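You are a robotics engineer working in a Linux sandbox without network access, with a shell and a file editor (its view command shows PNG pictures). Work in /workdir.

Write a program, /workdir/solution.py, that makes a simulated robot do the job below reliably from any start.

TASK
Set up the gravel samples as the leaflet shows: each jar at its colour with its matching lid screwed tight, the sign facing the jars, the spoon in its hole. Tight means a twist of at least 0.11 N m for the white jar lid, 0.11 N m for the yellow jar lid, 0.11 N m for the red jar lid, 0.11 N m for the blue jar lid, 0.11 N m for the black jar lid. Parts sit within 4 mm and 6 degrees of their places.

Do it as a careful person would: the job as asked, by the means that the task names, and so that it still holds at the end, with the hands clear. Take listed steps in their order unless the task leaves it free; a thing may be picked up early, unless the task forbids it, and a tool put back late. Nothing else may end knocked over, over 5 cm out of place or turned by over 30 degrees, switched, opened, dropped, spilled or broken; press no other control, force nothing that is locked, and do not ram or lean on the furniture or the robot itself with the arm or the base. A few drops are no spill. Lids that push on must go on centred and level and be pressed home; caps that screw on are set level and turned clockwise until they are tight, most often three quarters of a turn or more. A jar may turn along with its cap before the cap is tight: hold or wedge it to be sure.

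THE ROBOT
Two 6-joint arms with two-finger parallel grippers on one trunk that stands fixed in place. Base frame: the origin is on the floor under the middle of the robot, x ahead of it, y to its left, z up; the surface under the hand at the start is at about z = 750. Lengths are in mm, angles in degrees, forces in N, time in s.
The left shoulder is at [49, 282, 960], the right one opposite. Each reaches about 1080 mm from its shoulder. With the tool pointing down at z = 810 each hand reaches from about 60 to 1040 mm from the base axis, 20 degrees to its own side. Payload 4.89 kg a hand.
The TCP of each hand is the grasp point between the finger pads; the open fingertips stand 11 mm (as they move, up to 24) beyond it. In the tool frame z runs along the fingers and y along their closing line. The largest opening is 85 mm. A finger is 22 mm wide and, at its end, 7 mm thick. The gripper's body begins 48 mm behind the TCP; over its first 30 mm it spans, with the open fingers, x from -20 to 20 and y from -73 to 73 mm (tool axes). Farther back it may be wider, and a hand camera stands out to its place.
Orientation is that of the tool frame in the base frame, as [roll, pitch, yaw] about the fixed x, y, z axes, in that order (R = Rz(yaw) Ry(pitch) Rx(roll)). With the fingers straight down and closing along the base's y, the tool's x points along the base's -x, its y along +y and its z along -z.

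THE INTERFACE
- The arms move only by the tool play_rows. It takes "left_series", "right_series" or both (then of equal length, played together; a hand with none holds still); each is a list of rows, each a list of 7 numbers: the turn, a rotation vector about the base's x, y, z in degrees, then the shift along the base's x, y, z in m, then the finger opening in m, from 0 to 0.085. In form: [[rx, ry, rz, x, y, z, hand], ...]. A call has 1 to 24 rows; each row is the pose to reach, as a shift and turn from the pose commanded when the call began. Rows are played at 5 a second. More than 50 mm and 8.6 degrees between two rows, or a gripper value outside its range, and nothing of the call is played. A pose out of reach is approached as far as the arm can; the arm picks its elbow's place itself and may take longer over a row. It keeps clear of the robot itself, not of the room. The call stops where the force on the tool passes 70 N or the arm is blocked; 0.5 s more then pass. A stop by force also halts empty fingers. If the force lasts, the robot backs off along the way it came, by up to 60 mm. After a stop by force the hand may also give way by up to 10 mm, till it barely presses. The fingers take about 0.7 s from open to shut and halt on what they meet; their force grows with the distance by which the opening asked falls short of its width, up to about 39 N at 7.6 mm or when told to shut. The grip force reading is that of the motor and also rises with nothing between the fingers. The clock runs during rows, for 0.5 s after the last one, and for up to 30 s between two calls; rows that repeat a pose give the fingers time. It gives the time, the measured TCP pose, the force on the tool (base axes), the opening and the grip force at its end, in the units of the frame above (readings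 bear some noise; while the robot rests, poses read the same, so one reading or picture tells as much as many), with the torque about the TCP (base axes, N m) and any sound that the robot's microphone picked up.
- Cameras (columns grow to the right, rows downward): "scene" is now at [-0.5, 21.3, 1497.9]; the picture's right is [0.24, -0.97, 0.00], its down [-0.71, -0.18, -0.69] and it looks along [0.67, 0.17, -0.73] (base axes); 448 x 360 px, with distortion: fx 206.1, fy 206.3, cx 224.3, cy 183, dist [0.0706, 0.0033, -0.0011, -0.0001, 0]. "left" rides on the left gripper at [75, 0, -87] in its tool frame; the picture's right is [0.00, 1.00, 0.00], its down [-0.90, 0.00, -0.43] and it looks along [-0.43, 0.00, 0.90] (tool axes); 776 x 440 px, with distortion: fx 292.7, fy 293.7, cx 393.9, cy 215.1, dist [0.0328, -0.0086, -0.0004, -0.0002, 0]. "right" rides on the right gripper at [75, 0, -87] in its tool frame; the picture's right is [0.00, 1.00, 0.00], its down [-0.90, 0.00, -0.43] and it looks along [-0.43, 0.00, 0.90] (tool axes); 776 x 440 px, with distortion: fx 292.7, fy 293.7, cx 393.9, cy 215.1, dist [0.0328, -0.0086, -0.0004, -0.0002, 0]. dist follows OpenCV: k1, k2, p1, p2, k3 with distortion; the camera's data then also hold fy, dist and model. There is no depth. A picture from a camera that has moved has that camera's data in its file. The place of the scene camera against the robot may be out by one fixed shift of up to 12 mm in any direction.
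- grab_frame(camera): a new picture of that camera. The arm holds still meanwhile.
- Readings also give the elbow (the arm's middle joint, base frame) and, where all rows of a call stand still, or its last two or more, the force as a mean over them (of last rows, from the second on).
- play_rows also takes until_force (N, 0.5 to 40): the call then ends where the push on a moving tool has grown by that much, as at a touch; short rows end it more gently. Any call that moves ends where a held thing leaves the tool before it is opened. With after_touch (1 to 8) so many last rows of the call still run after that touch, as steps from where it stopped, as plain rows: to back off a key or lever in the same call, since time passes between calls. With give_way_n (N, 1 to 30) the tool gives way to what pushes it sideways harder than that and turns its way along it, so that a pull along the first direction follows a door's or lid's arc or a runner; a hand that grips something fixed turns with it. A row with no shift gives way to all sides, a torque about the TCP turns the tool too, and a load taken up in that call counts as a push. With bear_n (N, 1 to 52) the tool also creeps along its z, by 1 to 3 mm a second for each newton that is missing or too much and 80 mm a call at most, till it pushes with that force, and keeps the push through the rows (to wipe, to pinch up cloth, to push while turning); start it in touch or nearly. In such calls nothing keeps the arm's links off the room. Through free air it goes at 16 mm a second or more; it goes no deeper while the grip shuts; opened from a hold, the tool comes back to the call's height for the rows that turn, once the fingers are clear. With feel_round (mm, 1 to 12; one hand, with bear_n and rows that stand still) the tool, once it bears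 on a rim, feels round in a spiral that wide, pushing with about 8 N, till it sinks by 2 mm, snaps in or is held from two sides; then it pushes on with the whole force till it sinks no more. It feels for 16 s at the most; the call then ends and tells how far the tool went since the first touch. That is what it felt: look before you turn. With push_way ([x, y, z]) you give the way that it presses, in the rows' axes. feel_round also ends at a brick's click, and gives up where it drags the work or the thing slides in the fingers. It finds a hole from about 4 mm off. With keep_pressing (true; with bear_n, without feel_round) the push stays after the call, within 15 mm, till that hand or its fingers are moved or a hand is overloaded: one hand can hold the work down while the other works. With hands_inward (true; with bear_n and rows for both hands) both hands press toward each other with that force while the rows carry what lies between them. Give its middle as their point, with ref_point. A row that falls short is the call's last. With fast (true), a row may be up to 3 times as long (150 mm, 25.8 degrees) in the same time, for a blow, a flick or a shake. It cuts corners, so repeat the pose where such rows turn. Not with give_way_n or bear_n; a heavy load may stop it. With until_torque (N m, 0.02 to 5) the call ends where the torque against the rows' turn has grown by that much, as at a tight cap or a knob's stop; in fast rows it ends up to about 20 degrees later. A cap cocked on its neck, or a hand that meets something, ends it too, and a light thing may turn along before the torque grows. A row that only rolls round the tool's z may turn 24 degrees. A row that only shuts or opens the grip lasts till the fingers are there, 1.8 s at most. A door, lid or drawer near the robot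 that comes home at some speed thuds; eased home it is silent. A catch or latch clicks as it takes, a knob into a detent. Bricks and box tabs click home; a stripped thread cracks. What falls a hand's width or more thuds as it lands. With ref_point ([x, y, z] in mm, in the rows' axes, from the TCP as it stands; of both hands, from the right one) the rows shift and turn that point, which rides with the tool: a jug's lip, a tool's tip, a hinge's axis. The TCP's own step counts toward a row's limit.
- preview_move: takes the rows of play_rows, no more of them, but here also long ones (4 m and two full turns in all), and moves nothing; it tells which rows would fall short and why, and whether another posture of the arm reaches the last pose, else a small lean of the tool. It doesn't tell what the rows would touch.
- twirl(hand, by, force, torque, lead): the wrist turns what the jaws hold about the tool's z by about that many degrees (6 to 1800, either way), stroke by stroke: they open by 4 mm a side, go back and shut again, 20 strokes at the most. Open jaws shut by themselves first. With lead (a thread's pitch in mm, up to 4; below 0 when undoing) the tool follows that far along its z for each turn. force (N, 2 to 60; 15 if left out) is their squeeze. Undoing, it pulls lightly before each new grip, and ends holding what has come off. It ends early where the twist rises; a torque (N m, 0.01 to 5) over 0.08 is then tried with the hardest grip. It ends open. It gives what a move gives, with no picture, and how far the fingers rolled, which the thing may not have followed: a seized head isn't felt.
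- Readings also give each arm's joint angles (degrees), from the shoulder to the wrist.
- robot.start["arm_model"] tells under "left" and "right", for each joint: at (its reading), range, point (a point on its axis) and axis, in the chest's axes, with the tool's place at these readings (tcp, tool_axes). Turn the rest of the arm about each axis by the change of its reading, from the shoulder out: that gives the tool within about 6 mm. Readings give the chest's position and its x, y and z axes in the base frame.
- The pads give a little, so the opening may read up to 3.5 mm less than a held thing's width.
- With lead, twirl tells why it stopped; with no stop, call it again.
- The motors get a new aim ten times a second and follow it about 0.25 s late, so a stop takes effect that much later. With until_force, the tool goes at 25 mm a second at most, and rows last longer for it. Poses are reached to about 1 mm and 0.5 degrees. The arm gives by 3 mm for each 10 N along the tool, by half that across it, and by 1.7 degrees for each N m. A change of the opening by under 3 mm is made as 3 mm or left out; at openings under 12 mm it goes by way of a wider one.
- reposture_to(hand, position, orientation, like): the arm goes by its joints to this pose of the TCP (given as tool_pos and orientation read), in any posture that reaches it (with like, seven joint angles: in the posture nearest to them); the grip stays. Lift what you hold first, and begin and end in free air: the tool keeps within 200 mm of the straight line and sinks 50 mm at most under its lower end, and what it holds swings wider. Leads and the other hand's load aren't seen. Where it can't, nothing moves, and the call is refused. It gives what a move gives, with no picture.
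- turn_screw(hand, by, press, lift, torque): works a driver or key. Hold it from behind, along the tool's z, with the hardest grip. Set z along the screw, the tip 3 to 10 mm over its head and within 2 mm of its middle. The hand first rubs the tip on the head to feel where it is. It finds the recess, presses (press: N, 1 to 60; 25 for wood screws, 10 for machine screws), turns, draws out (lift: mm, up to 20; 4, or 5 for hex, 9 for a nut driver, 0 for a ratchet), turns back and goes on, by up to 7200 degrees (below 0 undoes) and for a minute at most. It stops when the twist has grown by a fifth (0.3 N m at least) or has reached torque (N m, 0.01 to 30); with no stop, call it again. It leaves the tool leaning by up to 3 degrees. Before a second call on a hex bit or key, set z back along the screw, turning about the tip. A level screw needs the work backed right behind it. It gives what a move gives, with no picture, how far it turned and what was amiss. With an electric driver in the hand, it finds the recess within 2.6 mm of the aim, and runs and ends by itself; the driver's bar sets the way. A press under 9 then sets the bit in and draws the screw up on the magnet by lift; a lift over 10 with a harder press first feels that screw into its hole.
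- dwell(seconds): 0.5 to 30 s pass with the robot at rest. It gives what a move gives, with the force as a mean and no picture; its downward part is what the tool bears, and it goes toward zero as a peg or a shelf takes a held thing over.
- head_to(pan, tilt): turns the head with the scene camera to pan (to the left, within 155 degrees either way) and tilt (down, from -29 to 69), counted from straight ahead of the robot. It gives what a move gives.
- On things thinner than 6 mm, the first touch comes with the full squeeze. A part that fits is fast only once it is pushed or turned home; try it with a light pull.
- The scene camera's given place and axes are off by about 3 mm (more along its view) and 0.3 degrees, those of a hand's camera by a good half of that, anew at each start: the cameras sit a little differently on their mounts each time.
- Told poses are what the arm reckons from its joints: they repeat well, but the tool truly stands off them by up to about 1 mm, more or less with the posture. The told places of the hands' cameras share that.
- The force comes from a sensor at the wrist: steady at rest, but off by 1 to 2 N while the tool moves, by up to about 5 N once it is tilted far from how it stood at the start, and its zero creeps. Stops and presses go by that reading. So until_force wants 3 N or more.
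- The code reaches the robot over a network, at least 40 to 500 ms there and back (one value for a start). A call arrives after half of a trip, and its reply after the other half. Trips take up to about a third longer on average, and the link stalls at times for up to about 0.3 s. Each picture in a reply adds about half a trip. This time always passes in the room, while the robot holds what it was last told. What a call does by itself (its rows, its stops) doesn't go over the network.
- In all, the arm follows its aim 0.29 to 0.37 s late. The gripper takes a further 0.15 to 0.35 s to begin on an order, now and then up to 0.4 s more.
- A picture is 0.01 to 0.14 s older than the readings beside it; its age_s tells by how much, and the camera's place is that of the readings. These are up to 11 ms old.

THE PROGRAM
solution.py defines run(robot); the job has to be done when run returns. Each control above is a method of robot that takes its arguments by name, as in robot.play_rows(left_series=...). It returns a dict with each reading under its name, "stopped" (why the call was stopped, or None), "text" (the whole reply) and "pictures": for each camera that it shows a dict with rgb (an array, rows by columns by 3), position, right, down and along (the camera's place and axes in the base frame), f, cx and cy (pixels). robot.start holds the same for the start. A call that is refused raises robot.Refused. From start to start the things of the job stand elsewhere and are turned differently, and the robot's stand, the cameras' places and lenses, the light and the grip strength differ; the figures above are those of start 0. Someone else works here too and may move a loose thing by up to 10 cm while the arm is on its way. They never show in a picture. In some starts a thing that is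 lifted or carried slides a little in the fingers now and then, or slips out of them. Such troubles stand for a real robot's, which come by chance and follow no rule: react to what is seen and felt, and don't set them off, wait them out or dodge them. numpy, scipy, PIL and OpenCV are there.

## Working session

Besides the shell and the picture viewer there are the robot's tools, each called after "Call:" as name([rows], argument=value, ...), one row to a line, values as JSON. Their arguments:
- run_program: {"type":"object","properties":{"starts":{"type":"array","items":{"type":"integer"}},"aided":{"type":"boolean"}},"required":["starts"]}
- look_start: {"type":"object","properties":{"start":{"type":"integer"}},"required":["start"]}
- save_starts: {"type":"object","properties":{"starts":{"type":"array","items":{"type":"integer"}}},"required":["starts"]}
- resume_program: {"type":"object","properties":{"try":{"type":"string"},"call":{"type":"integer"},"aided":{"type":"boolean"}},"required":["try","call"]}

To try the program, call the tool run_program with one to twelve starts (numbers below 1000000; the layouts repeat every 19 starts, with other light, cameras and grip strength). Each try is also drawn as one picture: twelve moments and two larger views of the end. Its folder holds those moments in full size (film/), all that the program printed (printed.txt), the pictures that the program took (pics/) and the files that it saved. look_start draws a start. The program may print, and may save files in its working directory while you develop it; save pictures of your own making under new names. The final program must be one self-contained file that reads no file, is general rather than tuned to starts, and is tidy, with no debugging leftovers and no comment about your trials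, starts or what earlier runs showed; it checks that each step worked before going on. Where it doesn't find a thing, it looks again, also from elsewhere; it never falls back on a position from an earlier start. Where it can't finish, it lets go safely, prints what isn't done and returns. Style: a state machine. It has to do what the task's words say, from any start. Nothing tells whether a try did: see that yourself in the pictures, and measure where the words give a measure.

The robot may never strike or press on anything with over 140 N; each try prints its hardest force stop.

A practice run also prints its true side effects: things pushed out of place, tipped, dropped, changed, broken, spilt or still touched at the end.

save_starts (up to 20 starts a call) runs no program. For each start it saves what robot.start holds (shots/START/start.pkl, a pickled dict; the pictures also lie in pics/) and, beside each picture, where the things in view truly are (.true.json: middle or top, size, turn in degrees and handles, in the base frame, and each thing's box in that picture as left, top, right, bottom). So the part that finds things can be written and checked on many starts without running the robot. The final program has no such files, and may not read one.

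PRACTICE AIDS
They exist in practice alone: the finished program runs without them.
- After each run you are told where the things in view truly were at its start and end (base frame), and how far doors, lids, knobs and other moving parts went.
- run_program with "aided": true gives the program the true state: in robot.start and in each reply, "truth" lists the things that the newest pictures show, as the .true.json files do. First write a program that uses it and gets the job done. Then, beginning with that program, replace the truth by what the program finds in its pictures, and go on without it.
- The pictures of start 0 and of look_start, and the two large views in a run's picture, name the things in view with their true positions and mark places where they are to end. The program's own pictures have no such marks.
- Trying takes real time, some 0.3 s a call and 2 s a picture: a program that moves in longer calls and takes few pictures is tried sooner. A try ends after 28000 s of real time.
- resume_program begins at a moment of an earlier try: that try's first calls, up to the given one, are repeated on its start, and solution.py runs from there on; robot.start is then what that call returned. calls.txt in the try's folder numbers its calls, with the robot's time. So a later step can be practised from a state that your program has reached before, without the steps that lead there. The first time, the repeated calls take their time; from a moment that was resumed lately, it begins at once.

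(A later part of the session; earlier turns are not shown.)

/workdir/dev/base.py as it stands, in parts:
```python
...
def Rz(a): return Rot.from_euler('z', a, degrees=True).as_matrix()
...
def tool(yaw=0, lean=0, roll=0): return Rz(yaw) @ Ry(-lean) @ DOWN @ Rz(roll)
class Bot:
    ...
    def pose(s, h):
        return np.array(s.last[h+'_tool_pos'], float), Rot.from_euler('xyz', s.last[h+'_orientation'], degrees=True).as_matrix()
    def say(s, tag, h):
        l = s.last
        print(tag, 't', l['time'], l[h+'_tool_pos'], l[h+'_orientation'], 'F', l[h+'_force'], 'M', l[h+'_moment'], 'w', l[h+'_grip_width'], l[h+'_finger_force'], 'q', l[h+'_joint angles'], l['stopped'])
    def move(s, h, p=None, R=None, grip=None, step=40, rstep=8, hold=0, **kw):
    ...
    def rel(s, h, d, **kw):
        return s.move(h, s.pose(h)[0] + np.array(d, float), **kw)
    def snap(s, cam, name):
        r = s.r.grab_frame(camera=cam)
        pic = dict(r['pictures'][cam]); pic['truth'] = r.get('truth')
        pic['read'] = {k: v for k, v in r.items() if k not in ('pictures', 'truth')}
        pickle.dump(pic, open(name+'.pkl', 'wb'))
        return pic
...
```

View /workdir/pics/a.png

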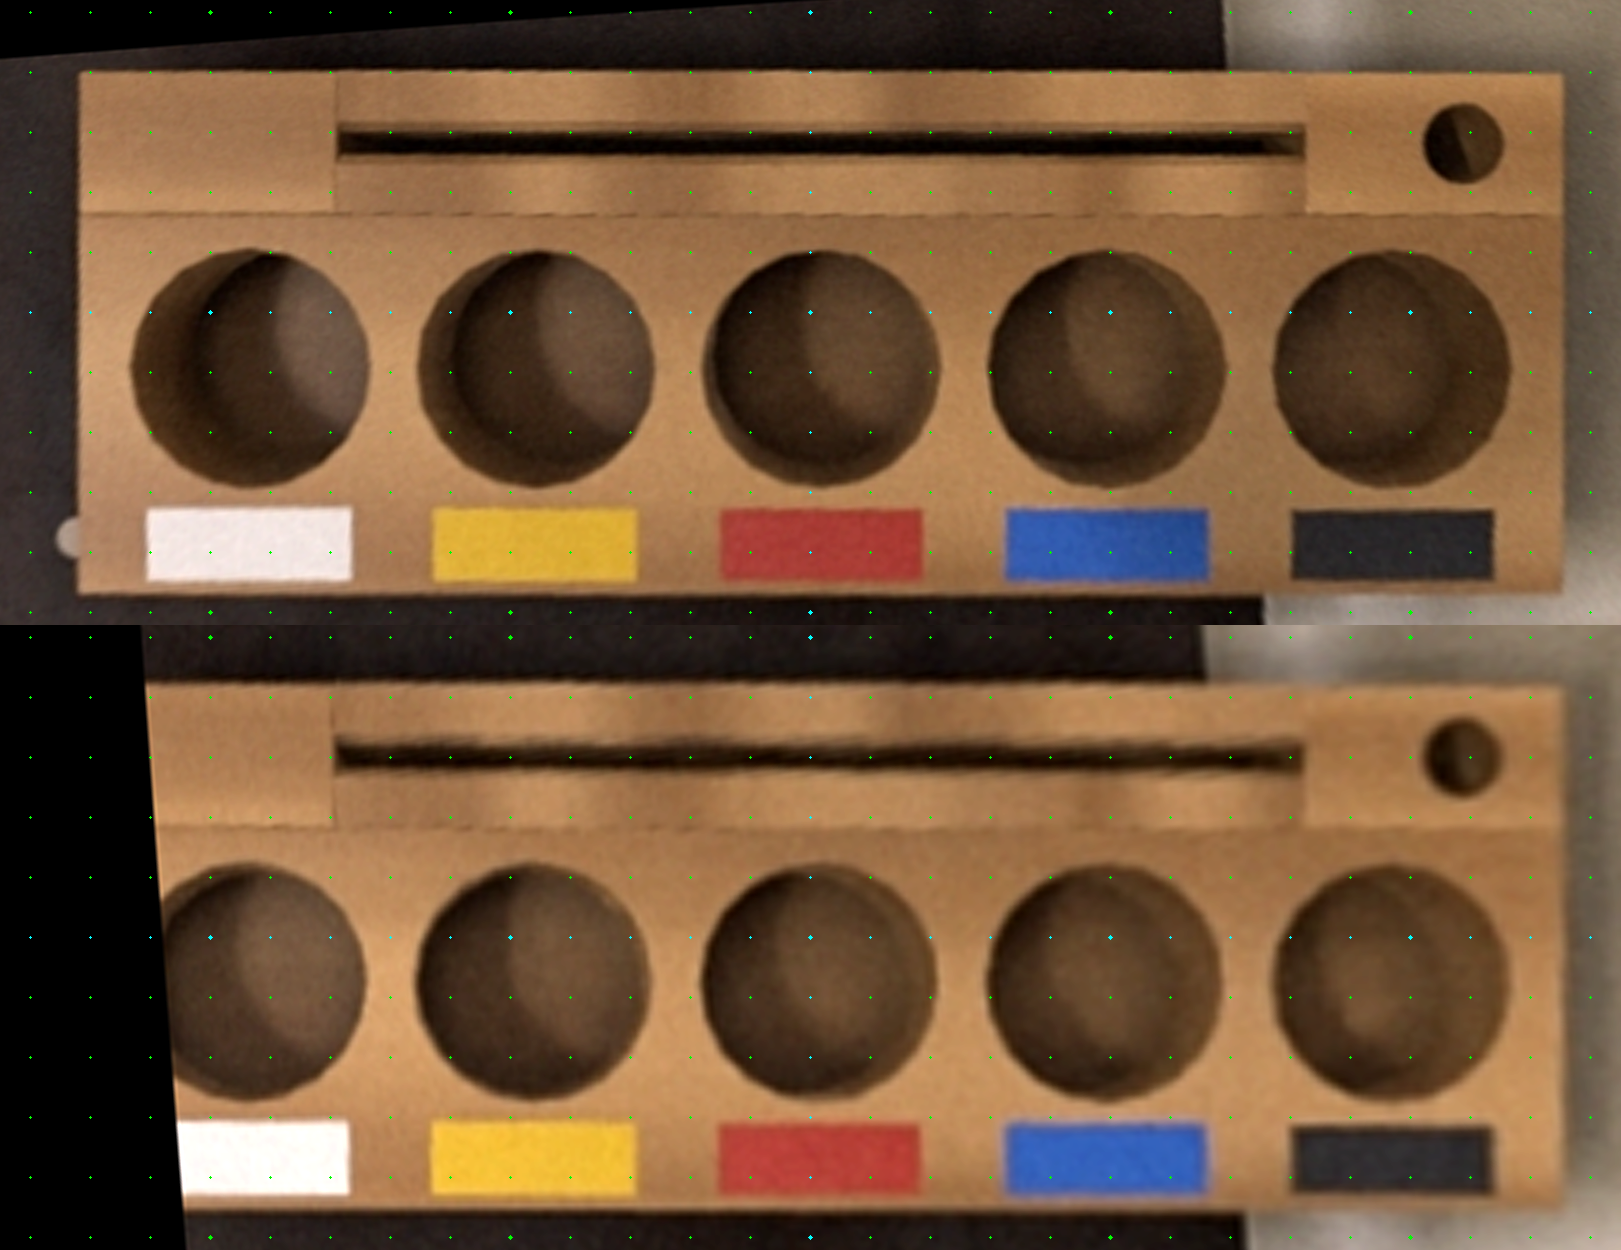

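```bash
cd /workdir; cat > dev/e2.py <<'E'
def T(b, name, cam='scene'):
    r = b.r.grab_frame(camera=cam)
    for t in r['truth']:
        if t['name'] == name:
            print('   truth', {k: v for k, v in t.items() if k != 'box'}); return t
def run(robot):
    b = Bot(robot)
    h = 'left'
    st = T(b, 'wooden sample stand')
    c = np.array(st['centre']) + Rz(st['yaw']) @ [0, -6, 0]
    b.move(h, [c[0], c[1], 850], tool(st['yaw'] - 90), grip=80, hold=1); b.say('above', h)
    b.snap(h, 's0')
    b.move(h, [c[0], c[1], 781], tool(st['yaw'] - 90), step=15, hold=1); b.say('down', h)
    b.move(h, grip=45, hold=3); b.say('grip', h)
    b.snap(h, 's1')
    b.rel(h, [0, 0, 30], step=10, hold=2); b.say('lift', h)
    T(b, 'wooden sample stand')
    b.move(h, [630, 80, 811], tool(-50 - 90), step=20, hold=1); b.say('carry', h)
    b.rel(h, [0, 0, -35], step=4, until_force=8); b.say('set', h)
    b.move(h, grip=78, hold=3); b.say('open', h)
    b.rel(h, [0, 0, 120])
    st = T(b, 'wooden sample stand')
    for name, i in (('blue', 1), ('red', 0)):
        j = T(b, name + ' gravel jar')['centre']
        b.move(h, [j[0], j[1], 900], tool(0), grip=60, hold=1)
        b.move(h, [j[0], j[1], 865], tool(0), hold=1); b.snap(h, name + 'j0')
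        b.move(h, [j[0], j[1], 813], tool(0), step=20, hold=1); b.say('at jar', h); b.snap(h, name + 'j1')
        b.move(h, grip=25, hold=3); b.say('grip', h)
        b.rel(h, [0, 0, 90], step=25, hold=2); b.say('lift', h); b.snap(h, name + 'j2')
        w = np.array(st['centre']) + Rz(st['yaw']) @ [48 * i, -6, 0]
        b.move(h, [w[0], w[1], 903], tool(st['yaw']), hold=1)
        b.move(h, [w[0], w[1], 843], tool(st['yaw']), hold=1); b.say('over', h); b.snap(h, name + 'j3')
        b.move(h, [w[0], w[1], 805], tool(st['yaw']), step=3, until_force=6); b.say('in', h)
        b.move(h, grip=55, hold=3); b.say('open', h)
        b.rel(h, [0, 0, 90])
        T(b, name + ' gravel jar')
    b.move(h, [560, 400, 1000], tool(0))
    h = 'right'
    l = T(b, 'red jar lid')['centre']
    b.move(h, [710, -170, 900], tool(0), grip=41, hold=1)
    b.move(h, [710, -170, 790], tool(0), hold=1)
    b.rel(h, [0, 0, -30], step=2, until_force=4); b.say('touch 41', h)
    b.rel(h, [0, 0, 40])
    b.move(h, [l[0], l[1], 820], tool(0), grip=58, hold=1); b.snap(h, 'l0')
    b.move(h, [l[0], l[1], 780], tool(0), step=15, hold=1); b.say('at lid', h)
    b.move(h, grip=30, hold=3); b.say('grip', h)
    b.rel(h, [0, 0, 100], step=25, hold=2); b.say('lift', h); b.snap(h, 'l1')
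    j = T(b, 'red gravel jar')['centre']
    b.move(h, [j[0], j[1], 880], tool(st['yaw'] + 40), hold=1)
    b.move(h, [j[0], j[1], 858], tool(st['yaw'] + 40), hold=1); b.say('over', h); b.snap(h, 'l2')
    T(b, 'red jar lid')
    b.move(h, [j[0], j[1], 830], tool(st['yaw'] + 40), step=2, until_force=5); b.say('on', h)
    T(b, 'red jar lid', h)
E
cat dev/base.py dev/e2.py > solution.py
```

```text
(no output)
```

Call:
run_program(starts=[0], aided=true)

```text
start 0: the program ran to its end; ended at 87 s after 64 calls; force stops 0; side effects: sample lid red is still touched; picture: runs/004_start0/film.png
truly, at the start (base frame, mm): wooden sample stand middle [695.0, 45.0, 764.0], turned -4.0 degrees; white gravel jar middle [728.0, 270.0, 789.0], turned -85.0 degrees; yellow gravel jar middle [592.0, 394.0, 789.0], turned -85.0 degrees; red gravel jar middle [660.0, 332.0, 789.0], turned -85.0 degrees; blue gravel jar middle [605.0, 258.0, 789.0], turned -85.0 degrees; black gravel jar middle [715.0, 405.0, 789.0], turned -85.0 degrees; gravel sign middle [751.0, -150.0, 816.0], turned -90.0 degrees; green sample spoon middle [745.0, -252.0, 806.0], turned -90.0 degrees; white jar lid middle [602.0, -170.0, 761.0], turned -90.0 degrees; yellow jar lid middle [602.0, -238.0, 761.0], turned -90.0 degrees; red jar lid middle [670.0, -205.0, 761.0], turned -90.0 degrees; blue jar lid middle [670.0, -130.0, 761.0], turned -90.0 degrees; black jar lid middle [602.0, -102.0, 761.0], turned -90.0 degrees; lid tray middle [670.0, -170.0, 760.0], turned -90.0 degrees; tare key middle [844.0, -315.0, 777.0], slid to -0.0 (shut 0.0, open 2.0); on/off key middle [853.0, -287.0, 777.0], slid to -0.0 (shut 0.0, open 2.0)
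truly, at the end (base frame, mm): wooden sample stand middle [634.0, 84.0, 764.0], turned -50.0 degrees; white gravel jar middle [728.0, 270.0, 789.0], turned -85.0 degrees; yellow gravel jar middle [592.0, 394.0, 789.0], turned -85.0 degrees; red gravel jar middle [630.0, 80.0, 794.0], turned -134.0 degrees; blue gravel jar middle [661.0, 44.0, 793.0], turned -135.0 degrees; black gravel jar middle [715.0, 405.0, 789.0], turned -85.0 degrees; gravel sign middle [749.0, -150.0, 816.0], turned -90.0 degrees; green sample spoon middle [745.0, -252.0, 806.0], turned -90.0 degrees; white jar lid middle [602.0, -170.0, 761.0], turned -90.0 degrees; yellow jar lid middle [602.0, -238.0, 761.0], turned -90.0 degrees; red jar lid middle [632.0, 79.0, 830.0], turned -100.0 degrees; blue jar lid middle [670.0, -130.0, 761.0], turned -90.0 degrees; black jar lid middle [602.0, -102.0, 761.0], turned -90.0 degrees; lid tray middle [670.0, -170.0, 760.0], turned -90.0 degrees; jar tray middle [660.0, 332.0, 756.0], turned -85.0 degrees; gravel sample leaflet middle [960.0, 205.0, 883.0], turned -90.0 degrees
truly, parts that move: tare key slides from 0 (shut) to 2 (open) mm: -0 at the start, -0 to -0 on the way, -0 at the end; on/off key slides from 0 (shut) to 2 (open) mm: -0 at the start, -0 to -0 on the way, -0 at the end
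 125.9, 90.3, -30.9] None
in t 60.2 [629.9, 80.4, 817.4] [179.8, -0.2, 129.9] F [0.5, -0.7, 0.8] M [0.07, 0.01, 0.02] w 37.6 38.6 q [19.3, 35.4, 0.0, 93.7, 129.0, 90.3, -30.9] stopped in row 12 (left hand): the force on the tool changed by as much as was asked; the commanded pose now lies on the row's line, as far along as the tool got
open t 62.1 [630.0, 80.4, 817.4] [-179.8, -0.4, 129.9] F [0.3, -0.6, 0.4] M [0.08, 0.05, 0.01] w 55.6 0.0 q [19.1, 35.5, 0.0, 93.4, 128.4, 90.0, -31.0] None
   truth {'name': 'red gravel jar', 'centre': [630.0, 80.0, 793.0], 'size': [38.0, 38.0, 70.0], 'yaw': -134.0, 'tilt': 0, 'foot_top_z': [758.0, 828.0]}
   truth {'name': 'red jar lid', 'centre': [670.0, -205.0, 761.0], 'size': [41.0, 41.0, 14.0], 'yaw': -90.0, 'tilt': 0, 'foot_top_z': [754.0, 767.0]}
touch 41 t 71.4 [712.0, -170.6, 795.2] [180.0, 0.8, 179.9] F [0.3, -0.1, 3.8] M [0.01, -0.07, -0.02] w 41.2 0.0 q [9.9, 40.7, 0.0, 88.2, 129.7, 90.2, 10.1] stopped in row 3 (right hand): the force on the tool changed by as much as was asked; the commanded pose now lies on the row's line, as far along as the tool got
at lid t 75.6 [670.0, -205.1, 779.9] [-179.8, 0.2, 179.9] F [0.7, -0.1, 0.4] M [0.02, 0.11, 0.0] w 58.0 0.1 q [7.5, 37.0, 0.0, 98.1, 135.2, 90.2, 7.6] None
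grip t 77.8 [670.1, -205.1, 780.0] [-179.8, 0.2, 179.9] F [0.7, -0.3, 0.5] M [0.03, 0.12, 0.01] w 40.8 37.4 q [7.5, 37.0, 0.0, 98.1, 135.2, 90.2, 7.6] None
lift t 79.7 [669.9, -205.0, 879.9] [-179.8, 0.2, 179.9] F [0.5, 0.1, -0.4] M [-0.01, 0.09, -0.02] w 40.8 37.8 q [7.5, 28.5, 0.0, 94.3, 122.9, 90.2, 7.6] None
   truth {'name': 'red gravel jar', 'centre': [630.0, 80.0, 793.0], 'size': [38.0, 38.0, 70.0], 'yaw': -134.0, 'tilt': 0, 'foot_top_z': [758.0, 828.0]}
over t 84.1 [630.7, 80.0, 858.2] [-179.8, 0.0, 170.2] F [-0.1, 0.1, 0.5] M [-0.03, 0.0, 0.0] w 40.8 37.9 q [31.1, 43.6, 0.0, 71.6, 115.1, 90.1, 40.9] None
   truth {'name': 'red jar lid', 'centre': [631.0, 79.0, 839.0], 'size': [41.0, 41.0, 14.0], 'yaw': -100.0, 'tilt': 0, 'foot_top_z': [832.0, 846.0]}
on t 86.9 [631.5, 80.1, 849.2] [-179.8, 0.0, 170.2] F [0.2, 0.4, 0.9] M [-0.02, 0.02, 0.0] w 40.8 37.6 q [31.1, 44.2, 0.0, 72.0, 116.2, 90.2, 40.9] stopped in row 8 (right hand): the force on the tool changed by as much as was asked; the commanded pose now lies on the row's line, as far along as the tool got
   truth {'name': 'red jar lid', 'centre': [632.0, 79.0, 830.0], 'size': [41.0, 41.0, 14.0], 'yaw': -100.0, 'tilt': 2, 'foot_top_z': [822.0, 837.0]}
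```

```bash
cd /workdir; d=$(ls -d runs/* | tail -1); echo $d; cut -c1-230 $d/printed.txt; tail -2 $d/calls.txt
```

```text
runs/004_start0
   truth {'name': 'wooden sample stand', 'centre': [695.0, 45.0, 764.0], 'size': [250.0, 88.0, 28.0], 'yaw': -4.0, 'tilt': 0, 'foot_top_z': [750.0, 778.0]}
above t 3.5 [694.5, 39.2, 850.0] [179.8, -0.2, 85.9] F [0.5, 0.0, 0.4] M [0.01, 0.08, 0.01] w 80.4 0.0 q [20.6, 41.6, 0.0, 76.7, 118.4, 90.2, -73.4] None
down t 5.8 [694.9, 38.8, 780.9] [-179.7, 0.0, 86.0] F [0.1, -0.4, 1.0] M [0.06, 0.03, 0.01] w 80.4 0.1 q [20.5, 46.9, 0.0, 78.5, 125.1, 89.9, -73.4] None
grip t 8.0 [694.9, 38.9, 780.9] [-179.9, 0.5, 86.0] F [0.4, 0.4, 0.9] M [0.01, -0.01, 0.06] w 55.6 38.3 q [20.4, 46.7, 0.0, 78.9, 125.7, 89.5, -73.6] None
lift t 10.0 [694.7, 38.7, 810.9] [-179.8, 0.1, 86.0] F [0.2, -0.6, -2.7] M [0.07, 0.04, -0.01] w 55.6 38.1 q [20.5, 44.5, 0.0, 77.8, 122.1, 89.9, -73.5] None
   truth {'name': 'wooden sample stand', 'centre': [695.0, 45.0, 794.0], 'size': [250.0, 88.0, 28.0], 'yaw': -4.0, 'tilt': 0, 'foot_top_z': [779.0, 809.0]}
carry t 12.5 [630.2, 80.1, 810.8] [-179.8, 0.4, 40.2] F [0.7, -0.2, -2.4] M [0.01, 0.12, 0.01] w 55.6 38.7 q [19.1, 36.0, 0.0, 93.7, 129.4, 89.8, -120.7] None
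set t 15.3 [630.0, 79.6, 781.1] [179.9, 0.3, 40.2] F [0.6, -0.5, -2.1] M [0.03, 0.08, 0.0] w 55.6 38.2 q [19.1, 38.6, 0.0, 94.7, 133.3, 89.7, -120.7] stopped in row 9 (left hand): the force on the tool changed by as much as was as
open t 17.4 [629.9, 80.4, 780.7] [179.9, 0.3, 40.2] F [0.7, -0.5, 0.3] M [0.07, 0.11, 0.01] w 78.4 0.1 q [19.0, 38.6, 0.0, 94.7, 133.2, 89.7, -120.8] None
   truth {'name': 'wooden sample stand', 'centre': [634.0, 84.0, 764.0], 'size': [250.0, 88.0, 28.0], 'yaw': -50.0, 'tilt': 0, 'foot_top_z': [750.0, 778.0]}
   truth {'name': 'blue gravel jar', 'centre': [605.0, 258.0, 789.0], 'size': [38.0, 38.0, 70.0], 'yaw': -85.0, 'tilt': 0, 'foot_top_z': [754.0, 824.0]}
at jar t 27.0 [605.1, 257.3, 813.6] [-179.8, -0.1, -180.0] F [0.5, -0.2, 0.4] M [0.02, 0.08, 0.02] w 60.4 0.1 q [2.9, 25.9, 0.0, 111.1, 136.9, 89.8, 2.9] None
grip t 29.6 [605.2, 257.3, 813.8] [-179.7, -0.1, -180.0] F [0.3, -0.4, 0.7] M [0.01, 0.04, 0.02] w 37.6 38.5 q [2.9, 25.9, 0.0, 111.1, 136.9, 89.7, 2.9] None
lift t 31.6 [604.8, 257.6, 903.3] [-179.8, -0.1, -180.0] F [0.3, -0.4, -1.2] M [0.05, 0.06, -0.01] w 37.6 38.7 q [2.9, 17.5, 0.0, 106.6, 124.0, 89.8, 2.9] None
over t 35.6 [660.2, 43.3, 842.9] [-180.0, 0.1, 130.0] F [0.6, -0.7, -0.5] M [0.11, 0.09, 0.01] w 37.6 39.4 q [21.2, 38.3, 0.0, 83.8, 122.2, 89.9, -28.8] None
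in t 38.8 [660.6, 43.4, 817.8] [-180.0, 0.1, 130.0] F [0.2, -0.3, 1.6] M [0.03, 0.03, 0.01] w 37.6 38.9 q [21.2, 40.3, 0.0, 84.7, 125.0, 89.9, -28.8] stopped in row 11 (left hand): the force on the tool changed by as much as was a
open t 41.0 [660.6, 43.3, 817.8] [179.8, -0.4, 130.0] F [0.2, -0.2, 0.9] M [0.03, 0.04, 0.01] w 55.6 0.2 q [21.3, 40.4, 0.0, 84.4, 124.5, 90.3, -28.7] None
   truth {'name': 'blue gravel jar', 'centre': [661.0, 44.0, 793.0], 'size': [38.0, 38.0, 70.0], 'yaw': -135.0, 'tilt': 0, 'foot_top_z': [758.0, 828.0]}
   truth {'name': 'red gravel jar', 'centre': [660.0, 332.0, 789.0], 'size': [38.0, 38.0, 70.0], 'yaw': -85.0, 'tilt': 0, 'foot_top_z': [754.0, 824.0]}
at jar t 48.5 [659.8, 331.8, 813.2] [179.6, 0.0, 179.8] F [0.1, -0.4, 0.4] M [0.05, 0.01, 0.0] w 60.8 0.0 q [-4.3, 29.8, 0.0, 104.5, 134.3, 90.3, -4.4] None
grip t 51.0 [659.8, 331.9, 813.3] [179.6, 0.0, -179.7] F [0.7, -0.3, 0.8] M [0.1, 0.07, 0.02] w 37.6 39.1 q [-4.3, 29.8, 0.0, 104.5, 134.3, 90.4, -3.9] None
lift t 52.9 [660.1, 332.1, 903.2] [179.7, 0.0, -179.7] F [0.5, -0.6, -1.2] M [0.08, 0.07, 0.0] w 37.6 39.0 q [-4.3, 22.1, 0.0, 100.1, 122.1, 90.3, -3.9] None
over t 56.9 [629.5, 80.4, 842.9] [179.8, -0.2, 129.9] F [0.3, -0.2, -0.6] M [0.03, 0.04, 0.01] w 37.6 39.0 q [19.3, 33.2, 0.0, 92.8, 125.9, 90.3, -30.9] None
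in t 60.2 [629.9, 80.4, 817.4] [179.8, -0.2, 129.9] F [0.5, -0.7, 0.8] M [0.07, 0.01, 0.02] w 37.6 38.6 q [19.3, 35.4, 0.0, 93.7, 129.0, 90.3, -30.9] stopped in row 12 (left hand): the force on the tool changed by as much as was a
open t 62.1 [630.0, 80.4, 817.4] [-179.8, -0.4, 129.9] F [0.3, -0.6, 0.4] M [0.08, 0.05, 0.01] w 55.6 0.0 q [19.1, 35.5, 0.0, 93.4, 128.4, 90.0, -31.0] None
   truth {'name': 'red gravel jar', 'centre': [630.0, 80.0, 793.0], 'size': [38.0, 38.0, 70.0], 'yaw': -134.0, 'tilt': 0, 'foot_top_z': [758.0, 828.0]}
   truth {'name': 'red jar lid', 'centre': [670.0, -205.0, 761.0], 'size': [41.0, 41.0, 14.0], 'yaw': -90.0, 'tilt': 0, 'foot_top_z': [754.0, 767.0]}
touch 41 t 71.4 [712.0, -170.6, 795.2] [180.0, 0.8, 179.9] F [0.3, -0.1, 3.8] M [0.01, -0.07, -0.02] w 41.2 0.0 q [9.9, 40.7, 0.0, 88.2, 129.7, 90.2, 10.1] stopped in row 3 (right hand): the force on the tool changed by as much as
at lid t 75.6 [670.0, -205.1, 779.9] [-179.8, 0.2, 179.9] F [0.7, -0.1, 0.4] M [0.02, 0.11, 0.0] w 58.0 0.1 q [7.5, 37.0, 0.0, 98.1, 135.2, 90.2, 7.6] None
grip t 77.8 [670.1, -205.1, 780.0] [-179.8, 0.2, 179.9] F [0.7, -0.3, 0.5] M [0.03, 0.12, 0.01] w 40.8 37.4 q [7.5, 37.0, 0.0, 98.1, 135.2, 90.2, 7.6] None
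lift t 79.7 [669.9, -205.0, 879.9] [-179.8, 0.2, 179.9] F [0.5, 0.1, -0.4] M [-0.01, 0.09, -0.02] w 40.8 37.8 q [7.5, 28.5, 0.0, 94.3, 122.9, 90.2, 7.6] None
   truth {'name': 'red gravel jar', 'centre': [630.0, 80.0, 793.0], 'size': [38.0, 38.0, 70.0], 'yaw': -134.0, 'tilt': 0, 'foot_top_z': [758.0, 828.0]}
over t 84.1 [630.7, 80.0, 858.2] [-179.8, 0.0, 170.2] F [-0.1, 0.1, 0.5] M [-0.03, 0.0, 0.0] w 40.8 37.9 q [31.1, 43.6, 0.0, 71.6, 115.1, 90.1, 40.9] None
   truth {'name': 'red jar lid', 'centre': [631.0, 79.0, 839.0], 'size': [41.0, 41.0, 14.0], 'yaw': -100.0, 'tilt': 0, 'foot_top_z': [832.0, 846.0]}
on t 86.9 [631.5, 80.1, 849.2] [-179.8, 0.0, 170.2] F [0.2, 0.4, 0.9] M [-0.02, 0.02, 0.0] w 40.8 37.6 q [31.1, 44.2, 0.0, 72.0, 116.2, 90.2, 40.9] stopped in row 8 (right hand): the force on the tool changed by as much as was ask
   truth {'name': 'red jar lid', 'centre': [632.0, 79.0, 830.0], 'size': [41.0, 41.0, 14.0], 'yaw': -100.0, 'tilt': 2, 'foot_top_z': [822.0, 837.0]}
63 86.9 s play_rows
64 87.0 s grab_frame
```

```bash
cd /workdir; python3 - <<'E'
s=open('dev/base.py').read()
s=s.replace("'q', l[h+'_joint angles'], l['stopped'])","(l['stopped'] or '')[:90], [x for x in l['text'].split('\\n') if not x.startswith(('left','right','time','chest','head','stopped'))])")
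s+='''
def TT(b, *names, cam='scene'):
    r = b.r.grab_frame(camera=cam)
    print('     ', '; '.join(f"{t['name']} {t['centre']} y{t['yaw']} t{t['tilt']} {t['foot_top_z']} { {k:v for k,v in t.items() if k not in ('name','centre','yaw','tilt','foot_top_z','size','box')} or ''}" for t in r['truth'] if any(n in t['name'] for n in names)))
    return {t['name']: t for t in r['truth']}
'''
open('dev/base.py','w').write(s)
E
cat > dev/e3.py <<'E'
def run(robot):
    b = Bot(robot); h = 'right'; b.grip[h] = 30
    TT(b, 'red', 'stand')
    for k in range(6):
        for a in (-30, -60, -90):
            b.move(h, R=tool(a), rstep=8, bear_n=10, until_torque=0.25); b.say(f'turn{k}', h)
        TT(b, 'red', 'stand')
        b.move(h, grip=49, hold=1); b.say('open', h)
        b.move(h, R=tool(-10), rstep=20)
        b.move(h, grip=30, hold=1); b.say('shut', h)
E
cat dev/base.py dev/e3.py > solution.py
```

```text
(no output)
```

Call:
resume_program(try="004_start0", call=64, aided=true)

```text
start 0: the program ran to its end; ended at 149 s after 43 calls; force stops 0; side effects: sample lid red is still touched; picture: runs/005_start0/film.png
truly, at the start (base frame, mm): wooden sample stand middle [695.0, 45.0, 764.0], turned -4.0 degrees; white gravel jar middle [728.0, 270.0, 789.0], turned -85.0 degrees; yellow gravel jar middle [592.0, 394.0, 789.0], turned -85.0 degrees; red gravel jar middle [660.0, 332.0, 789.0], turned -85.0 degrees; blue gravel jar middle [605.0, 258.0, 789.0], turned -85.0 degrees; black gravel jar middle [715.0, 405.0, 789.0], turned -85.0 degrees; gravel sign middle [751.0, -150.0, 816.0], turned -90.0 degrees; green sample spoon middle [745.0, -252.0, 806.0], turned -90.0 degrees; white jar lid middle [602.0, -170.0, 761.0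], turned -90.0 degrees; yellow jar lid middle [602.0, -238.0, 761.0], turned -90.0 degrees; red jar lid middle [670.0, -205.0, 761.0], turned -90.0 degrees; blue jar lid middle [670.0, -130.0, 761.0], turned -90.0 degrees; black jar lid middle [602.0, -102.0, 761.0], turned -90.0 degrees; lid tray middle [670.0, -170.0, 760.0], turned -90.0 degrees; tare key middle [844.0, -315.0, 777.0], slid to -0.0 (shut 0.0, open 2.0); on/off key middle [853.0, -287.0, 777.0], slid to -0.0 (shut 0.0, open 2.0)
truly, at the end (base frame, mm): wooden sample stand middle [634.0, 84.0, 764.0], turned -50.0 degrees; white gravel jar middle [728.0, 270.0, 789.0], turned -85.0 degrees; yellow gravel jar middle [592.0, 394.0, 789.0], turned -85.0 degrees; red gravel jar middle [631.0, 79.0, 793.0], turned -150.0 degrees; blue gravel jar middle [661.0, 44.0, 793.0], turned -135.0 degrees; black gravel jar middle [715.0, 405.0, 789.0], turned -85.0 degrees; gravel sign middle [749.0, -150.0, 816.0], turned -90.0 degrees; green sample spoon middle [745.0, -252.0, 806.0], turned -90.0 degrees; white jar lid middle [602.0, -170.0, 761.0], turned -90.0 degrees; yellow jar lid middle [602.0, -238.0, 761.0], turned -90.0 degrees; red jar lid middle [631.0, 79.0, 825.0], turned 141.0 degrees; blue jar lid middle [670.0, -130.0, 761.0], turned -90.0 degrees; black jar lid middle [602.0, -102.0, 761.0], turned -90.0 degrees; lid tray middle [670.0, -170.0, 760.0], turned -90.0 degrees; jar tray middle [660.0, 332.0, 756.0], turned -85.0 degrees; gravel sample leaflet middle [960.0, 205.0, 883.0], turned -90.0 degrees
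truly, parts that move: tare key slides from 0 (shut) to 2 (open) mm: -0 at the start, -0 to -0 on the way, -0 at the end; on/off key slides from 0 (shut) to 2 (open) mm: -0 at the start, -0 to -0 on the way, -0 at the end
 y20.0 t0 [820.0, 834.0] 
open t 114.3 [631.4, 80.6, 838.1] [180.0, 0.1, 89.8] F [0.1, 0.2, 0.4] M [-0.03, 0.03, 0.0] w 49.2 0.1  []
shut t 117.8 [630.5, 80.1, 833.5] [-179.6, 0.0, 170.0] F [0.4, 0.8, 0.8] M [-0.07, 0.09, -0.02] w 40.8 35.4  []
turn3 t 119.2 [631.0, 80.2, 833.2] [179.9, -0.3, 150.0] F [-1.2, 0.9, 10.7] M [-0.16, 0.17, 0.0] w 40.8 35.3  []
turn3 t 120.8 [631.2, 80.8, 832.8] [179.9, 0.1, 120.0] F [-0.9, 2.0, 8.5] M [0.03, 0.21, 0.03] w 40.8 35.9  []
turn3 t 122.5 [631.4, 80.7, 832.6] [180.0, -0.1, 90.1] F [0.4, 1.6, 9.6] M [0.02, 0.07, 0.03] w 40.8 35.3  []
      wooden sample stand [634.0, 84.0, 764.0] y-50.0 t0 [750.0, 778.0] ; red gravel jar [631.0, 80.0, 793.0] y-147.0 t0 [758.0, 828.0] ; red jar lid [631.0, 80.0, 827.0] y-59.0 t0 [820.0, 833.0] 
open t 124.7 [631.3, 80.7, 832.7] [-180.0, -0.1, 89.9] F [0.3, 0.0, -0.1] M [0.01, 0.06, 0.0] w 49.6 0.1  []
shut t 128.3 [630.4, 79.8, 828.2] [179.9, 0.0, 170.3] F [0.4, 0.7, 0.6] M [-0.02, 0.07, 0.0] w 40.4 33.5  []
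turn4 t 129.6 [630.8, 80.5, 827.8] [-179.9, 0.1, 150.1] F [-1.1, 1.5, 9.7] M [-0.08, 0.25, 0.03] w 40.4 33.3  []
turn4 t 131.2 [630.9, 80.5, 827.6] [179.9, 0.0, 119.9] F [-0.3, 1.8, 10.1] M [0.01, 0.05, 0.04] w 40.4 32.5  []
turn4 t 132.9 [631.3, 80.7, 827.2] [-180.0, 0.0, 89.8] F [0.3, 2.0, 9.2] M [0.01, 0.08, 0.02] w 40.4 33.3  []
      wooden sample stand [634.0, 84.0, 764.0] y-50.0 t0 [750.0, 778.0] ; red gravel jar [631.0, 80.0, 793.0] y-149.0 t0 [758.0, 828.0] ; red jar lid [631.0, 79.0, 826.0] y-140.0 t0 [819.0, 833.0] 
open t 135.2 [631.3, 80.7, 827.4] [-179.9, 0.0, 89.8] F [0.0, 0.0, -0.1] M [0.0, 0.0, 0.01] w 49.2 0.0  []
shut t 138.7 [630.8, 79.9, 822.2] [180.0, 0.2, 170.2] F [0.4, 0.7, 0.4] M [-0.06, 0.08, -0.02] w 40.0 35.3  []
turn5 t 140.1 [631.4, 80.4, 822.0] [-180.0, 0.1, 149.9] F [1.1, 0.0, 9.9] M [-0.04, -0.04, 0.03] w 40.0 34.6  []
turn5 t 141.7 [631.4, 80.6, 821.7] [179.9, -0.1, 119.8] F [0.7, -0.3, 9.6] M [-0.03, -0.02, 0.01] w 40.0 34.0  []
turn5 t 143.2 [631.5, 80.5, 821.5] [179.8, -0.3, 90.0] F [0.7, 0.4, 9.4] M [-0.16, 0.05, 0.0] w 40.0 34.6  []
      wooden sample stand [634.0, 84.0, 764.0] y-50.0 t0 [750.0, 778.0] ; red gravel jar [631.0, 80.0, 793.0] y-151.0 t0 [758.0, 828.0] ; red jar lid [631.0, 80.0, 825.0] y140.0 t0 [818.0, 832.0] 
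open t 145.5 [631.5, 80.6, 821.5] [180.0, -0.3, 90.0] F [0.3, 0.2, 0.2] M [-0.02, 0.05, -0.01] w 48.8 0.0  []
shut t 149.1 [630.7, 79.7, 816.4] [-180.0, 0.2, 170.2] F [0.1, 0.4, 0.8] M [-0.03, 0.07, 0.01] w 40.4 35.8  []
```

```bash
cd /workdir; d=$(ls -d runs/* | tail -1); echo $d; cut -c1-260 $d/printed.txt | head -20
```

```text
runs/005_start0
      wooden sample stand [634.0, 84.0, 764.0] y-50.0 t0 [750.0, 778.0] ; red gravel jar [630.0, 80.0, 794.0] y-134.0 t2 [758.0, 829.0] ; red jar lid [632.0, 79.0, 830.0] y-100.0 t2 [822.0, 837.0] 
turn0 t 88.8 [630.9, 80.4, 848.6] [179.8, -0.1, 149.7] F [-1.5, 1.1, 9.5] M [-0.03, 0.11, 0.01] w 40.8 37.7  []
turn0 t 90.3 [630.9, 80.5, 848.3] [179.9, 0.0, 120.3] F [-1.2, 0.8, 9.7] M [-0.06, 0.14, 0.0] w 40.8 37.7  []
turn0 t 91.9 [631.0, 80.5, 848.0] [-179.9, -0.2, 89.9] F [-0.9, 1.5, 9.6] M [-0.08, 0.23, 0.04] w 40.8 38.2  []
      wooden sample stand [634.0, 84.0, 764.0] y-50.0 t0 [750.0, 778.0] ; red gravel jar [631.0, 80.0, 793.0] y-143.0 t1 [758.0, 829.0] ; red jar lid [631.0, 80.0, 829.0] y180.0 t1 [822.0, 836.0] 
open t 94.1 [630.9, 80.6, 848.1] [-179.9, -0.1, 89.9] F [0.7, 0.2, 0.2] M [-0.01, 0.1, 0.02] w 48.8 0.1  []
shut t 97.5 [630.5, 79.6, 843.8] [-180.0, 0.0, 170.1] F [0.2, 0.9, 0.9] M [-0.03, 0.08, -0.01] w 40.4 36.4  []
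turn1 t 98.8 [631.3, 80.1, 843.4] [-179.7, 0.1, 149.8] F [-1.6, -0.7, 10.6] M [-0.12, 0.22, 0.03] w 40.4 36.2  []
turn1 t 100.5 [631.0, 79.9, 843.1] [179.9, 0.2, 120.2] F [-1.2, -0.5, 8.2] M [-0.07, 0.3, 0.03] w 40.4 36.0  []
turn1 t 102.1 [631.1, 80.3, 842.9] [180.0, 0.0, 90.0] F [-1.0, -0.7, 8.6] M [-0.02, 0.2, 0.01] w 40.4 36.2  []
      wooden sample stand [634.0, 84.0, 764.0] y-50.0 t0 [750.0, 778.0] ; red gravel jar [631.0, 80.0, 793.0] y-144.0 t0 [758.0, 828.0] ; red jar lid [631.0, 80.0, 828.0] y101.0 t0 [821.0, 835.0] 
open t 104.3 [631.1, 80.2, 843.0] [180.0, 0.0, 90.0] F [0.1, 0.1, 0.5] M [0.01, 0.04, -0.01] w 49.2 0.1  []
shut t 107.6 [631.0, 80.5, 838.7] [-179.9, -0.4, 170.0] F [0.5, 0.9, 0.6] M [-0.08, 0.08, -0.01] w 40.4 34.1  []
turn2 t 109.0 [631.1, 80.5, 838.5] [179.9, -0.1, 150.1] F [-1.9, 1.5, 10.3] M [-0.1, 0.19, 0.02] w 40.4 35.3  []
turn2 t 110.7 [631.0, 80.5, 838.1] [179.7, 0.3, 120.0] F [0.0, 2.6, 9.5] M [0.08, 0.14, 0.02] w 40.4 35.0  []
turn2 t 112.2 [631.4, 80.6, 838.0] [-180.0, 0.1, 89.9] F [0.7, 0.7, 9.8] M [-0.11, 0.0, 0.03] w 40.4 34.3  []
      wooden sample stand [634.0, 84.0, 764.0] y-50.0 t0 [750.0, 778.0] ; red gravel jar [631.0, 80.0, 793.0] y-145.0 t0 [758.0, 828.0] ; red jar lid [631.0, 80.0, 827.0] y20.0 t0 [820.0, 834.0] 
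open t 114.3 [631.4, 80.6, 838.1] [180.0, 0.1, 89.8] F [0.1, 0.2, 0.4] M [-0.03, 0.03, 0.0] w 49.2 0.1  []
shut t 117.8 [630.5, 80.1, 833.5] [-179.6, 0.0, 170.0] F [0.4, 0.8, 0.8] M [-0.07, 0.09, -0.02] w 40.8 35.4  []
turn3 t 119.2 [631.0, 80.2, 833.2] [179.9, -0.3, 150.0] F [-1.2, 0.9, 10.7] M [-0.16, 0.17, 0.0] w 40.8 35.3  []
```

```bash
cd /workdir; cat > dev/e3.py <<'E'
def run(robot):
    b = Bot(robot); h = 'right'; b.grip[h] = 30
    def rows(rs, tag, **kw):
        b.last = robot.play_rows(right_series=[[0, 0, a, 0, 0, z/1000, g/1000] for a, z, g in rs], **kw); b.say(tag, h)
    for k in range(10):
        rows([(-20,0,30),(-40,0,30),(-60,0,30),(-80,0,30)], f'turn{k}', bear_n=10 if k < 7 else 25, until_torque=0.3)
        TT(b, 'red')
        if b.last['stopped']: break
        if k < 3:
            rows([(0,0,49)], 'open')
            rows([(20,0,49),(40,0,49),(60,0,49),(80,0,49)], 'back')
        else:
            rows([(0,0,49),(20,4,49),(40,4,49),(60,4,49),(80,4,49)], 'back')
        rows([(0,843 - b.pose(h)[0][2],49),(0,843 - b.pose(h)[0][2],30)], 'shut')
    print(b.last['text'])
    for k in range(4):
        rows([(-4,0,30),(-8,0,30)], f'more{k}', bear_n=25); TT(b, 'red')
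E
cat dev/base.py dev/e3.py > solution.py
```

```text
(no output)
```

Call:
resume_program(try="004_start0", call=64, aided=true)

```text
start 0: the program crashed; ended at 110 s after 18 calls; force stops 0; side effects: sample lid red is still touched; picture: runs/006_start0/film.png
truly, at the start (base frame, mm): wooden sample stand middle [695.0, 45.0, 764.0], turned -4.0 degrees; white gravel jar middle [728.0, 270.0, 789.0], turned -85.0 degrees; yellow gravel jar middle [592.0, 394.0, 789.0], turned -85.0 degrees; red gravel jar middle [660.0, 332.0, 789.0], turned -85.0 degrees; blue gravel jar middle [605.0, 258.0, 789.0], turned -85.0 degrees; black gravel jar middle [715.0, 405.0, 789.0], turned -85.0 degrees; gravel sign middle [751.0, -150.0, 816.0], turned -90.0 degrees; green sample spoon middle [745.0, -252.0, 806.0], turned -90.0 degrees; white jar lid middle [602.0, -170.0, 761.0], turned -90.0 degrees; yellow jar lid middle [602.0, -238.0, 761.0], turned -90.0 degrees; red jar lid middle [670.0, -205.0, 761.0], turned -90.0 degrees; blue jar lid middle [670.0, -130.0, 761.0], turned -90.0 degrees; black jar lid middle [602.0, -102.0, 761.0], turned -90.0 degrees; lid tray middle [670.0, -170.0, 760.0], turned -90.0 degrees; tare key middle [844.0, -315.0, 777.0], slid to -0.0 (shut 0.0, open 2.0); on/off key middle [853.0, -287.0, 777.0], slid to -0.0 (shut 0.0, open 2.0)
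truly, at the end (base frame, mm): wooden sample stand middle [634.0, 84.0, 764.0], turned -50.0 degrees; white gravel jar middle [728.0, 270.0, 789.0], turned -85.0 degrees; yellow gravel jar middle [592.0, 394.0, 789.0], turned -85.0 degrees; red gravel jar middle [631.0, 80.0, 793.0], turned -153.0 degrees; blue gravel jar middle [661.0, 44.0, 793.0], turned -135.0 degrees; black gravel jar middle [715.0, 405.0, 789.0], turned -85.0 degrees; gravel sign middle [749.0, -150.0, 816.0], turned -90.0 degrees; green sample spoon middle [745.0, -252.0, 806.0], turned -90.0 degrees; white jar lid middle [602.0, -170.0, 761.0], turned -90.0 degrees; yellow jar lid middle [602.0, -238.0, 761.0], turned -90.0 degrees; red jar lid middle [631.0, 80.0, 827.0], turned -60.0 degrees; blue jar lid middle [670.0, -130.0, 761.0], turned -90.0 degrees; black jar lid middle [602.0, -102.0, 761.0], turned -90.0 degrees; lid tray middle [670.0, -170.0, 760.0], turned -90.0 degrees; jar tray middle [660.0, 332.0, 756.0], turned -85.0 degrees; gravel sample leaflet middle [960.0, 205.0, 883.0], turned -90.0 degrees
truly, parts that move: tare key slides from 0 (shut) to 2 (open) mm: -0 at the start, -0 to -0 on the way, -0 at the end; on/off key slides from 0 (shut) to 2 (open) mm: -0 at the start, -0 to -0 on the way, -0 at the end
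8, 0.0, 170.3] F [0.2, 0.1, 0.2] M [0.01, 0.02, -0.01] w 48.8 0.0  []
shut t 94.5 [630.9, 79.8, 843.2] [-179.8, 0.0, 170.1] F [0.0, 0.3, 0.5] M [-0.07, 0.08, -0.01] w 40.4 35.9  []
turn1 t 96.0 [631.1, 80.2, 842.1] [-179.6, 0.1, 90.2] F [-1.1, -1.7, 10.6] M [-0.03, 0.32, -0.01] w 40.4 35.9  []
      red gravel jar [631.0, 80.0, 793.0] y-149.0 t0 [758.0, 828.0] ; red jar lid [631.0, 80.0, 828.0] y101.0 t0 [821.0, 835.0] 
open t 98.1 [631.1, 80.2, 842.2] [-179.7, 0.0, 90.1] F [0.8, 0.0, 0.4] M [0.03, 0.14, -0.03] w 49.2 0.2  []
back t 99.6 [631.0, 79.9, 838.0] [-179.9, -0.2, 170.3] F [0.7, 0.9, 0.3] M [-0.11, 0.12, 0.01] w 49.2 0.1  []
shut t 101.2 [630.7, 80.0, 843.4] [-179.9, -0.2, 170.1] F [0.7, 0.9, 1.1] M [0.0, 0.06, -0.01] w 40.8 36.0  []
turn2 t 102.8 [630.9, 80.4, 842.7] [180.0, -0.4, 90.2] F [1.5, 0.7, 8.1] M [-0.09, 0.11, 0.02] w 40.8 35.5  []
      red gravel jar [631.0, 80.0, 793.0] y-153.0 t0 [758.0, 828.0] ; red jar lid [631.0, 80.0, 827.0] y19.0 t1 [820.0, 834.0] 
open t 104.8 [630.8, 80.4, 842.7] [-179.8, -0.3, 90.1] F [0.5, 0.2, 0.0] M [-0.03, 0.1, -0.01] w 49.6 0.2  []
back t 106.4 [630.8, 79.3, 837.9] [-179.9, -0.3, 170.4] F [0.5, 0.7, 0.3] M [-0.06, 0.1, 0.0] w 49.6 0.0  []
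shut t 108.2 [631.1, 79.6, 843.9] [-179.9, -0.2, 170.2] F [0.1, 0.9, 0.9] M [-0.06, 0.0, 0.0] w 40.8 36.5  []
turn3 t 109.8 [631.1, 80.1, 842.9] [-179.7, -0.1, 90.1] F [-0.5, -0.5, 8.1] M [-0.05, 0.19, 0.02] w 40.8 36.5  []
      red gravel jar [631.0, 80.0, 793.0] y-153.0 t0 [758.0, 828.0] ; red jar lid [631.0, 80.0, 827.0] y-60.0 t0 [820.0, 834.0] 
Traceback (most recent call last):
  File "solution.py", line 64, in run
    rows([(0,0,49),(20,4,49),(40,4,49),(60,4,49),(80,4,49)], 'back')
    ~~~~^^^^^^^^^^^^^^^^^^^^^^^^^^^^^^^^^^^^^^^^^^^^^^^^^^^^^^^^^^^^
  File "solution.py", line 55, in rows
    b.last = robot.play_rows(right_series=[[0, 0, a, 0, 0, z/1000, g/1000] for a, z, g in rs], **kw); b.say(tag, h)
             ~~~~~~~~~~~~~~~^^^^^^^^^^^^^^^^^^^^^^^^^^^^^^^^^^^^^^^^^^^^^^^^^^^^^^^^^^^^^^^^^^^^^^^^
Refused: row 2 steps farther than a row can; nothing moved
```

```bash
cd /workdir; d=$(ls -d runs/* | tail -1); echo $d; cut -c1-200 $d/printed.txt | grep -v '^left\|^right\|^chest' | sed 's/\.0\([],]\)/\1/g' | head -44
```

```text
runs/006_start0
turn0 t 88.7 [631.3, 80.9, 847.9] [-179.8, -0.1, 90] F [-0.6, 1.4, 7.9] M [-0.06, 0.07, 0.03] w 40.8 37.7  []
      red gravel jar [631, 81, 793] y-147.0 t1 [758, 829] ; red jar lid [631, 80, 829] y180.0 t1 [822, 836] 
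open t 91.3 [631.2, 80.9, 848] [-179.8, -0.1, 90.1] F [0.1, 0.5, 0.5] M [-0.06, 0.03, 0.01] w 48.8 0.1  []
back t 92.9 [630.6, 79.7, 844] [-179.8, 0, 170.3] F [0.2, 0.1, 0.2] M [0.01, 0.02, -0.01] w 48.8 0.0  []
shut t 94.5 [630.9, 79.8, 843.2] [-179.8, 0, 170.1] F [0, 0.3, 0.5] M [-0.07, 0.08, -0.01] w 40.4 35.9  []
turn1 t 96.0 [631.1, 80.2, 842.1] [-179.6, 0.1, 90.2] F [-1.1, -1.7, 10.6] M [-0.03, 0.32, -0.01] w 40.4 35.9  []
      red gravel jar [631, 80, 793] y-149.0 t0 [758, 828] ; red jar lid [631, 80, 828] y101.0 t0 [821, 835] 
open t 98.1 [631.1, 80.2, 842.2] [-179.7, 0, 90.1] F [0.8, 0, 0.4] M [0.03, 0.14, -0.03] w 49.2 0.2  []
back t 99.6 [631, 79.9, 838] [-179.9, -0.2, 170.3] F [0.7, 0.9, 0.3] M [-0.11, 0.12, 0.01] w 49.2 0.1  []
shut t 101.2 [630.7, 80, 843.4] [-179.9, -0.2, 170.1] F [0.7, 0.9, 1.1] M [0, 0.06, -0.01] w 40.8 36.0  []
turn2 t 102.8 [630.9, 80.4, 842.7] [180, -0.4, 90.2] F [1.5, 0.7, 8.1] M [-0.09, 0.11, 0.02] w 40.8 35.5  []
      red gravel jar [631, 80, 793] y-153.0 t0 [758, 828] ; red jar lid [631, 80, 827] y19.0 t1 [820, 834] 
open t 104.8 [630.8, 80.4, 842.7] [-179.8, -0.3, 90.1] F [0.5, 0.2, 0] M [-0.03, 0.1, -0.01] w 49.6 0.2  []
back t 106.4 [630.8, 79.3, 837.9] [-179.9, -0.3, 170.4] F [0.5, 0.7, 0.3] M [-0.06, 0.1, 0] w 49.6 0.0  []
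shut t 108.2 [631.1, 79.6, 843.9] [-179.9, -0.2, 170.2] F [0.1, 0.9, 0.9] M [-0.06, 0, 0] w 40.8 36.5  []
turn3 t 109.8 [631.1, 80.1, 842.9] [-179.7, -0.1, 90.1] F [-0.5, -0.5, 8.1] M [-0.05, 0.19, 0.02] w 40.8 36.5  []
      red gravel jar [631, 80, 793] y-153.0 t0 [758, 828] ; red jar lid [631, 80, 827] y-60.0 t0 [820, 834] 
Traceback (most recent call last):
  File "solution.py", line 64, in run
    rows([(0,0,49),(20,4,49),(40,4,49),(60,4,49),(80,4,49)], 'back')
    ~~~~^^^^^^^^^^^^^^^^^^^^^^^^^^^^^^^^^^^^^^^^^^^^^^^^^^^^^^^^^^^^
  File "solution.py", line 55, in rows
    b.last = robot.play_rows(right_series=[[0, 0, a, 0, 0, z/1000, g/1000] for a, z, g in rs], **kw); b.say(tag, h)
             ~~~~~~~~~~~~~~~^^^^^^^^^^^^^^^^^^^^^^^^^^^^^^^^^^^^^^^^^^^^^^^^^^^^^^^^^^^^^^^^^^^^^^^^
Refused: row 2 steps farther than a row can; nothing moved
```

```bash
cd /workdir; cat > dev/e3.py <<'E'
def run(robot):
    b = Bot(robot); h = 'right'; b.grip[h] = 30
    def rows(rs, tag, **kw):
        b.last = robot.play_rows(right_series=[[0, 0, a, 0, 0, z/1000, g/1000] for a, z, g in rs], **kw); b.say(tag, h)
    for k in range(11):
        F = 10 if k < 5 else 25
        rows([(-20,0,30),(-40,0,30),(-60,0,30),(-80,0,30)], f'turn{k}', bear_n=F, until_torque=0.3)
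        TT(b, 'red')
        if b.last['stopped']: break
        u = 0.35*F; z = u + 843 - b.pose(h)[0][2]
        rows([(0,u,30),(0,u,49),(20,u,49),(40,u,49),(60,u,49),(80,u,49),(80,z,49),(80,z,30)], 'back')
    print(b.last['stopped'])
    for k in range(4):
        rows([(-4,0,30),(-8,0,30)], f'more{k}', bear_n=25); TT(b, 'red')
E
cat dev/base.py dev/e3.py > solution.py
cat > dev/pr.sh <<'E'
#!/bin/bash
cd /workdir; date; d=$(ls -d runs/* | tail -1); echo $d; cut -c1-${2:-200} $d/printed.txt | sed 's/\.0\([], ]\)/\1/g' | head -${1:-40}
E
chmod +x dev/pr.sh
```

```text
(no output)
```

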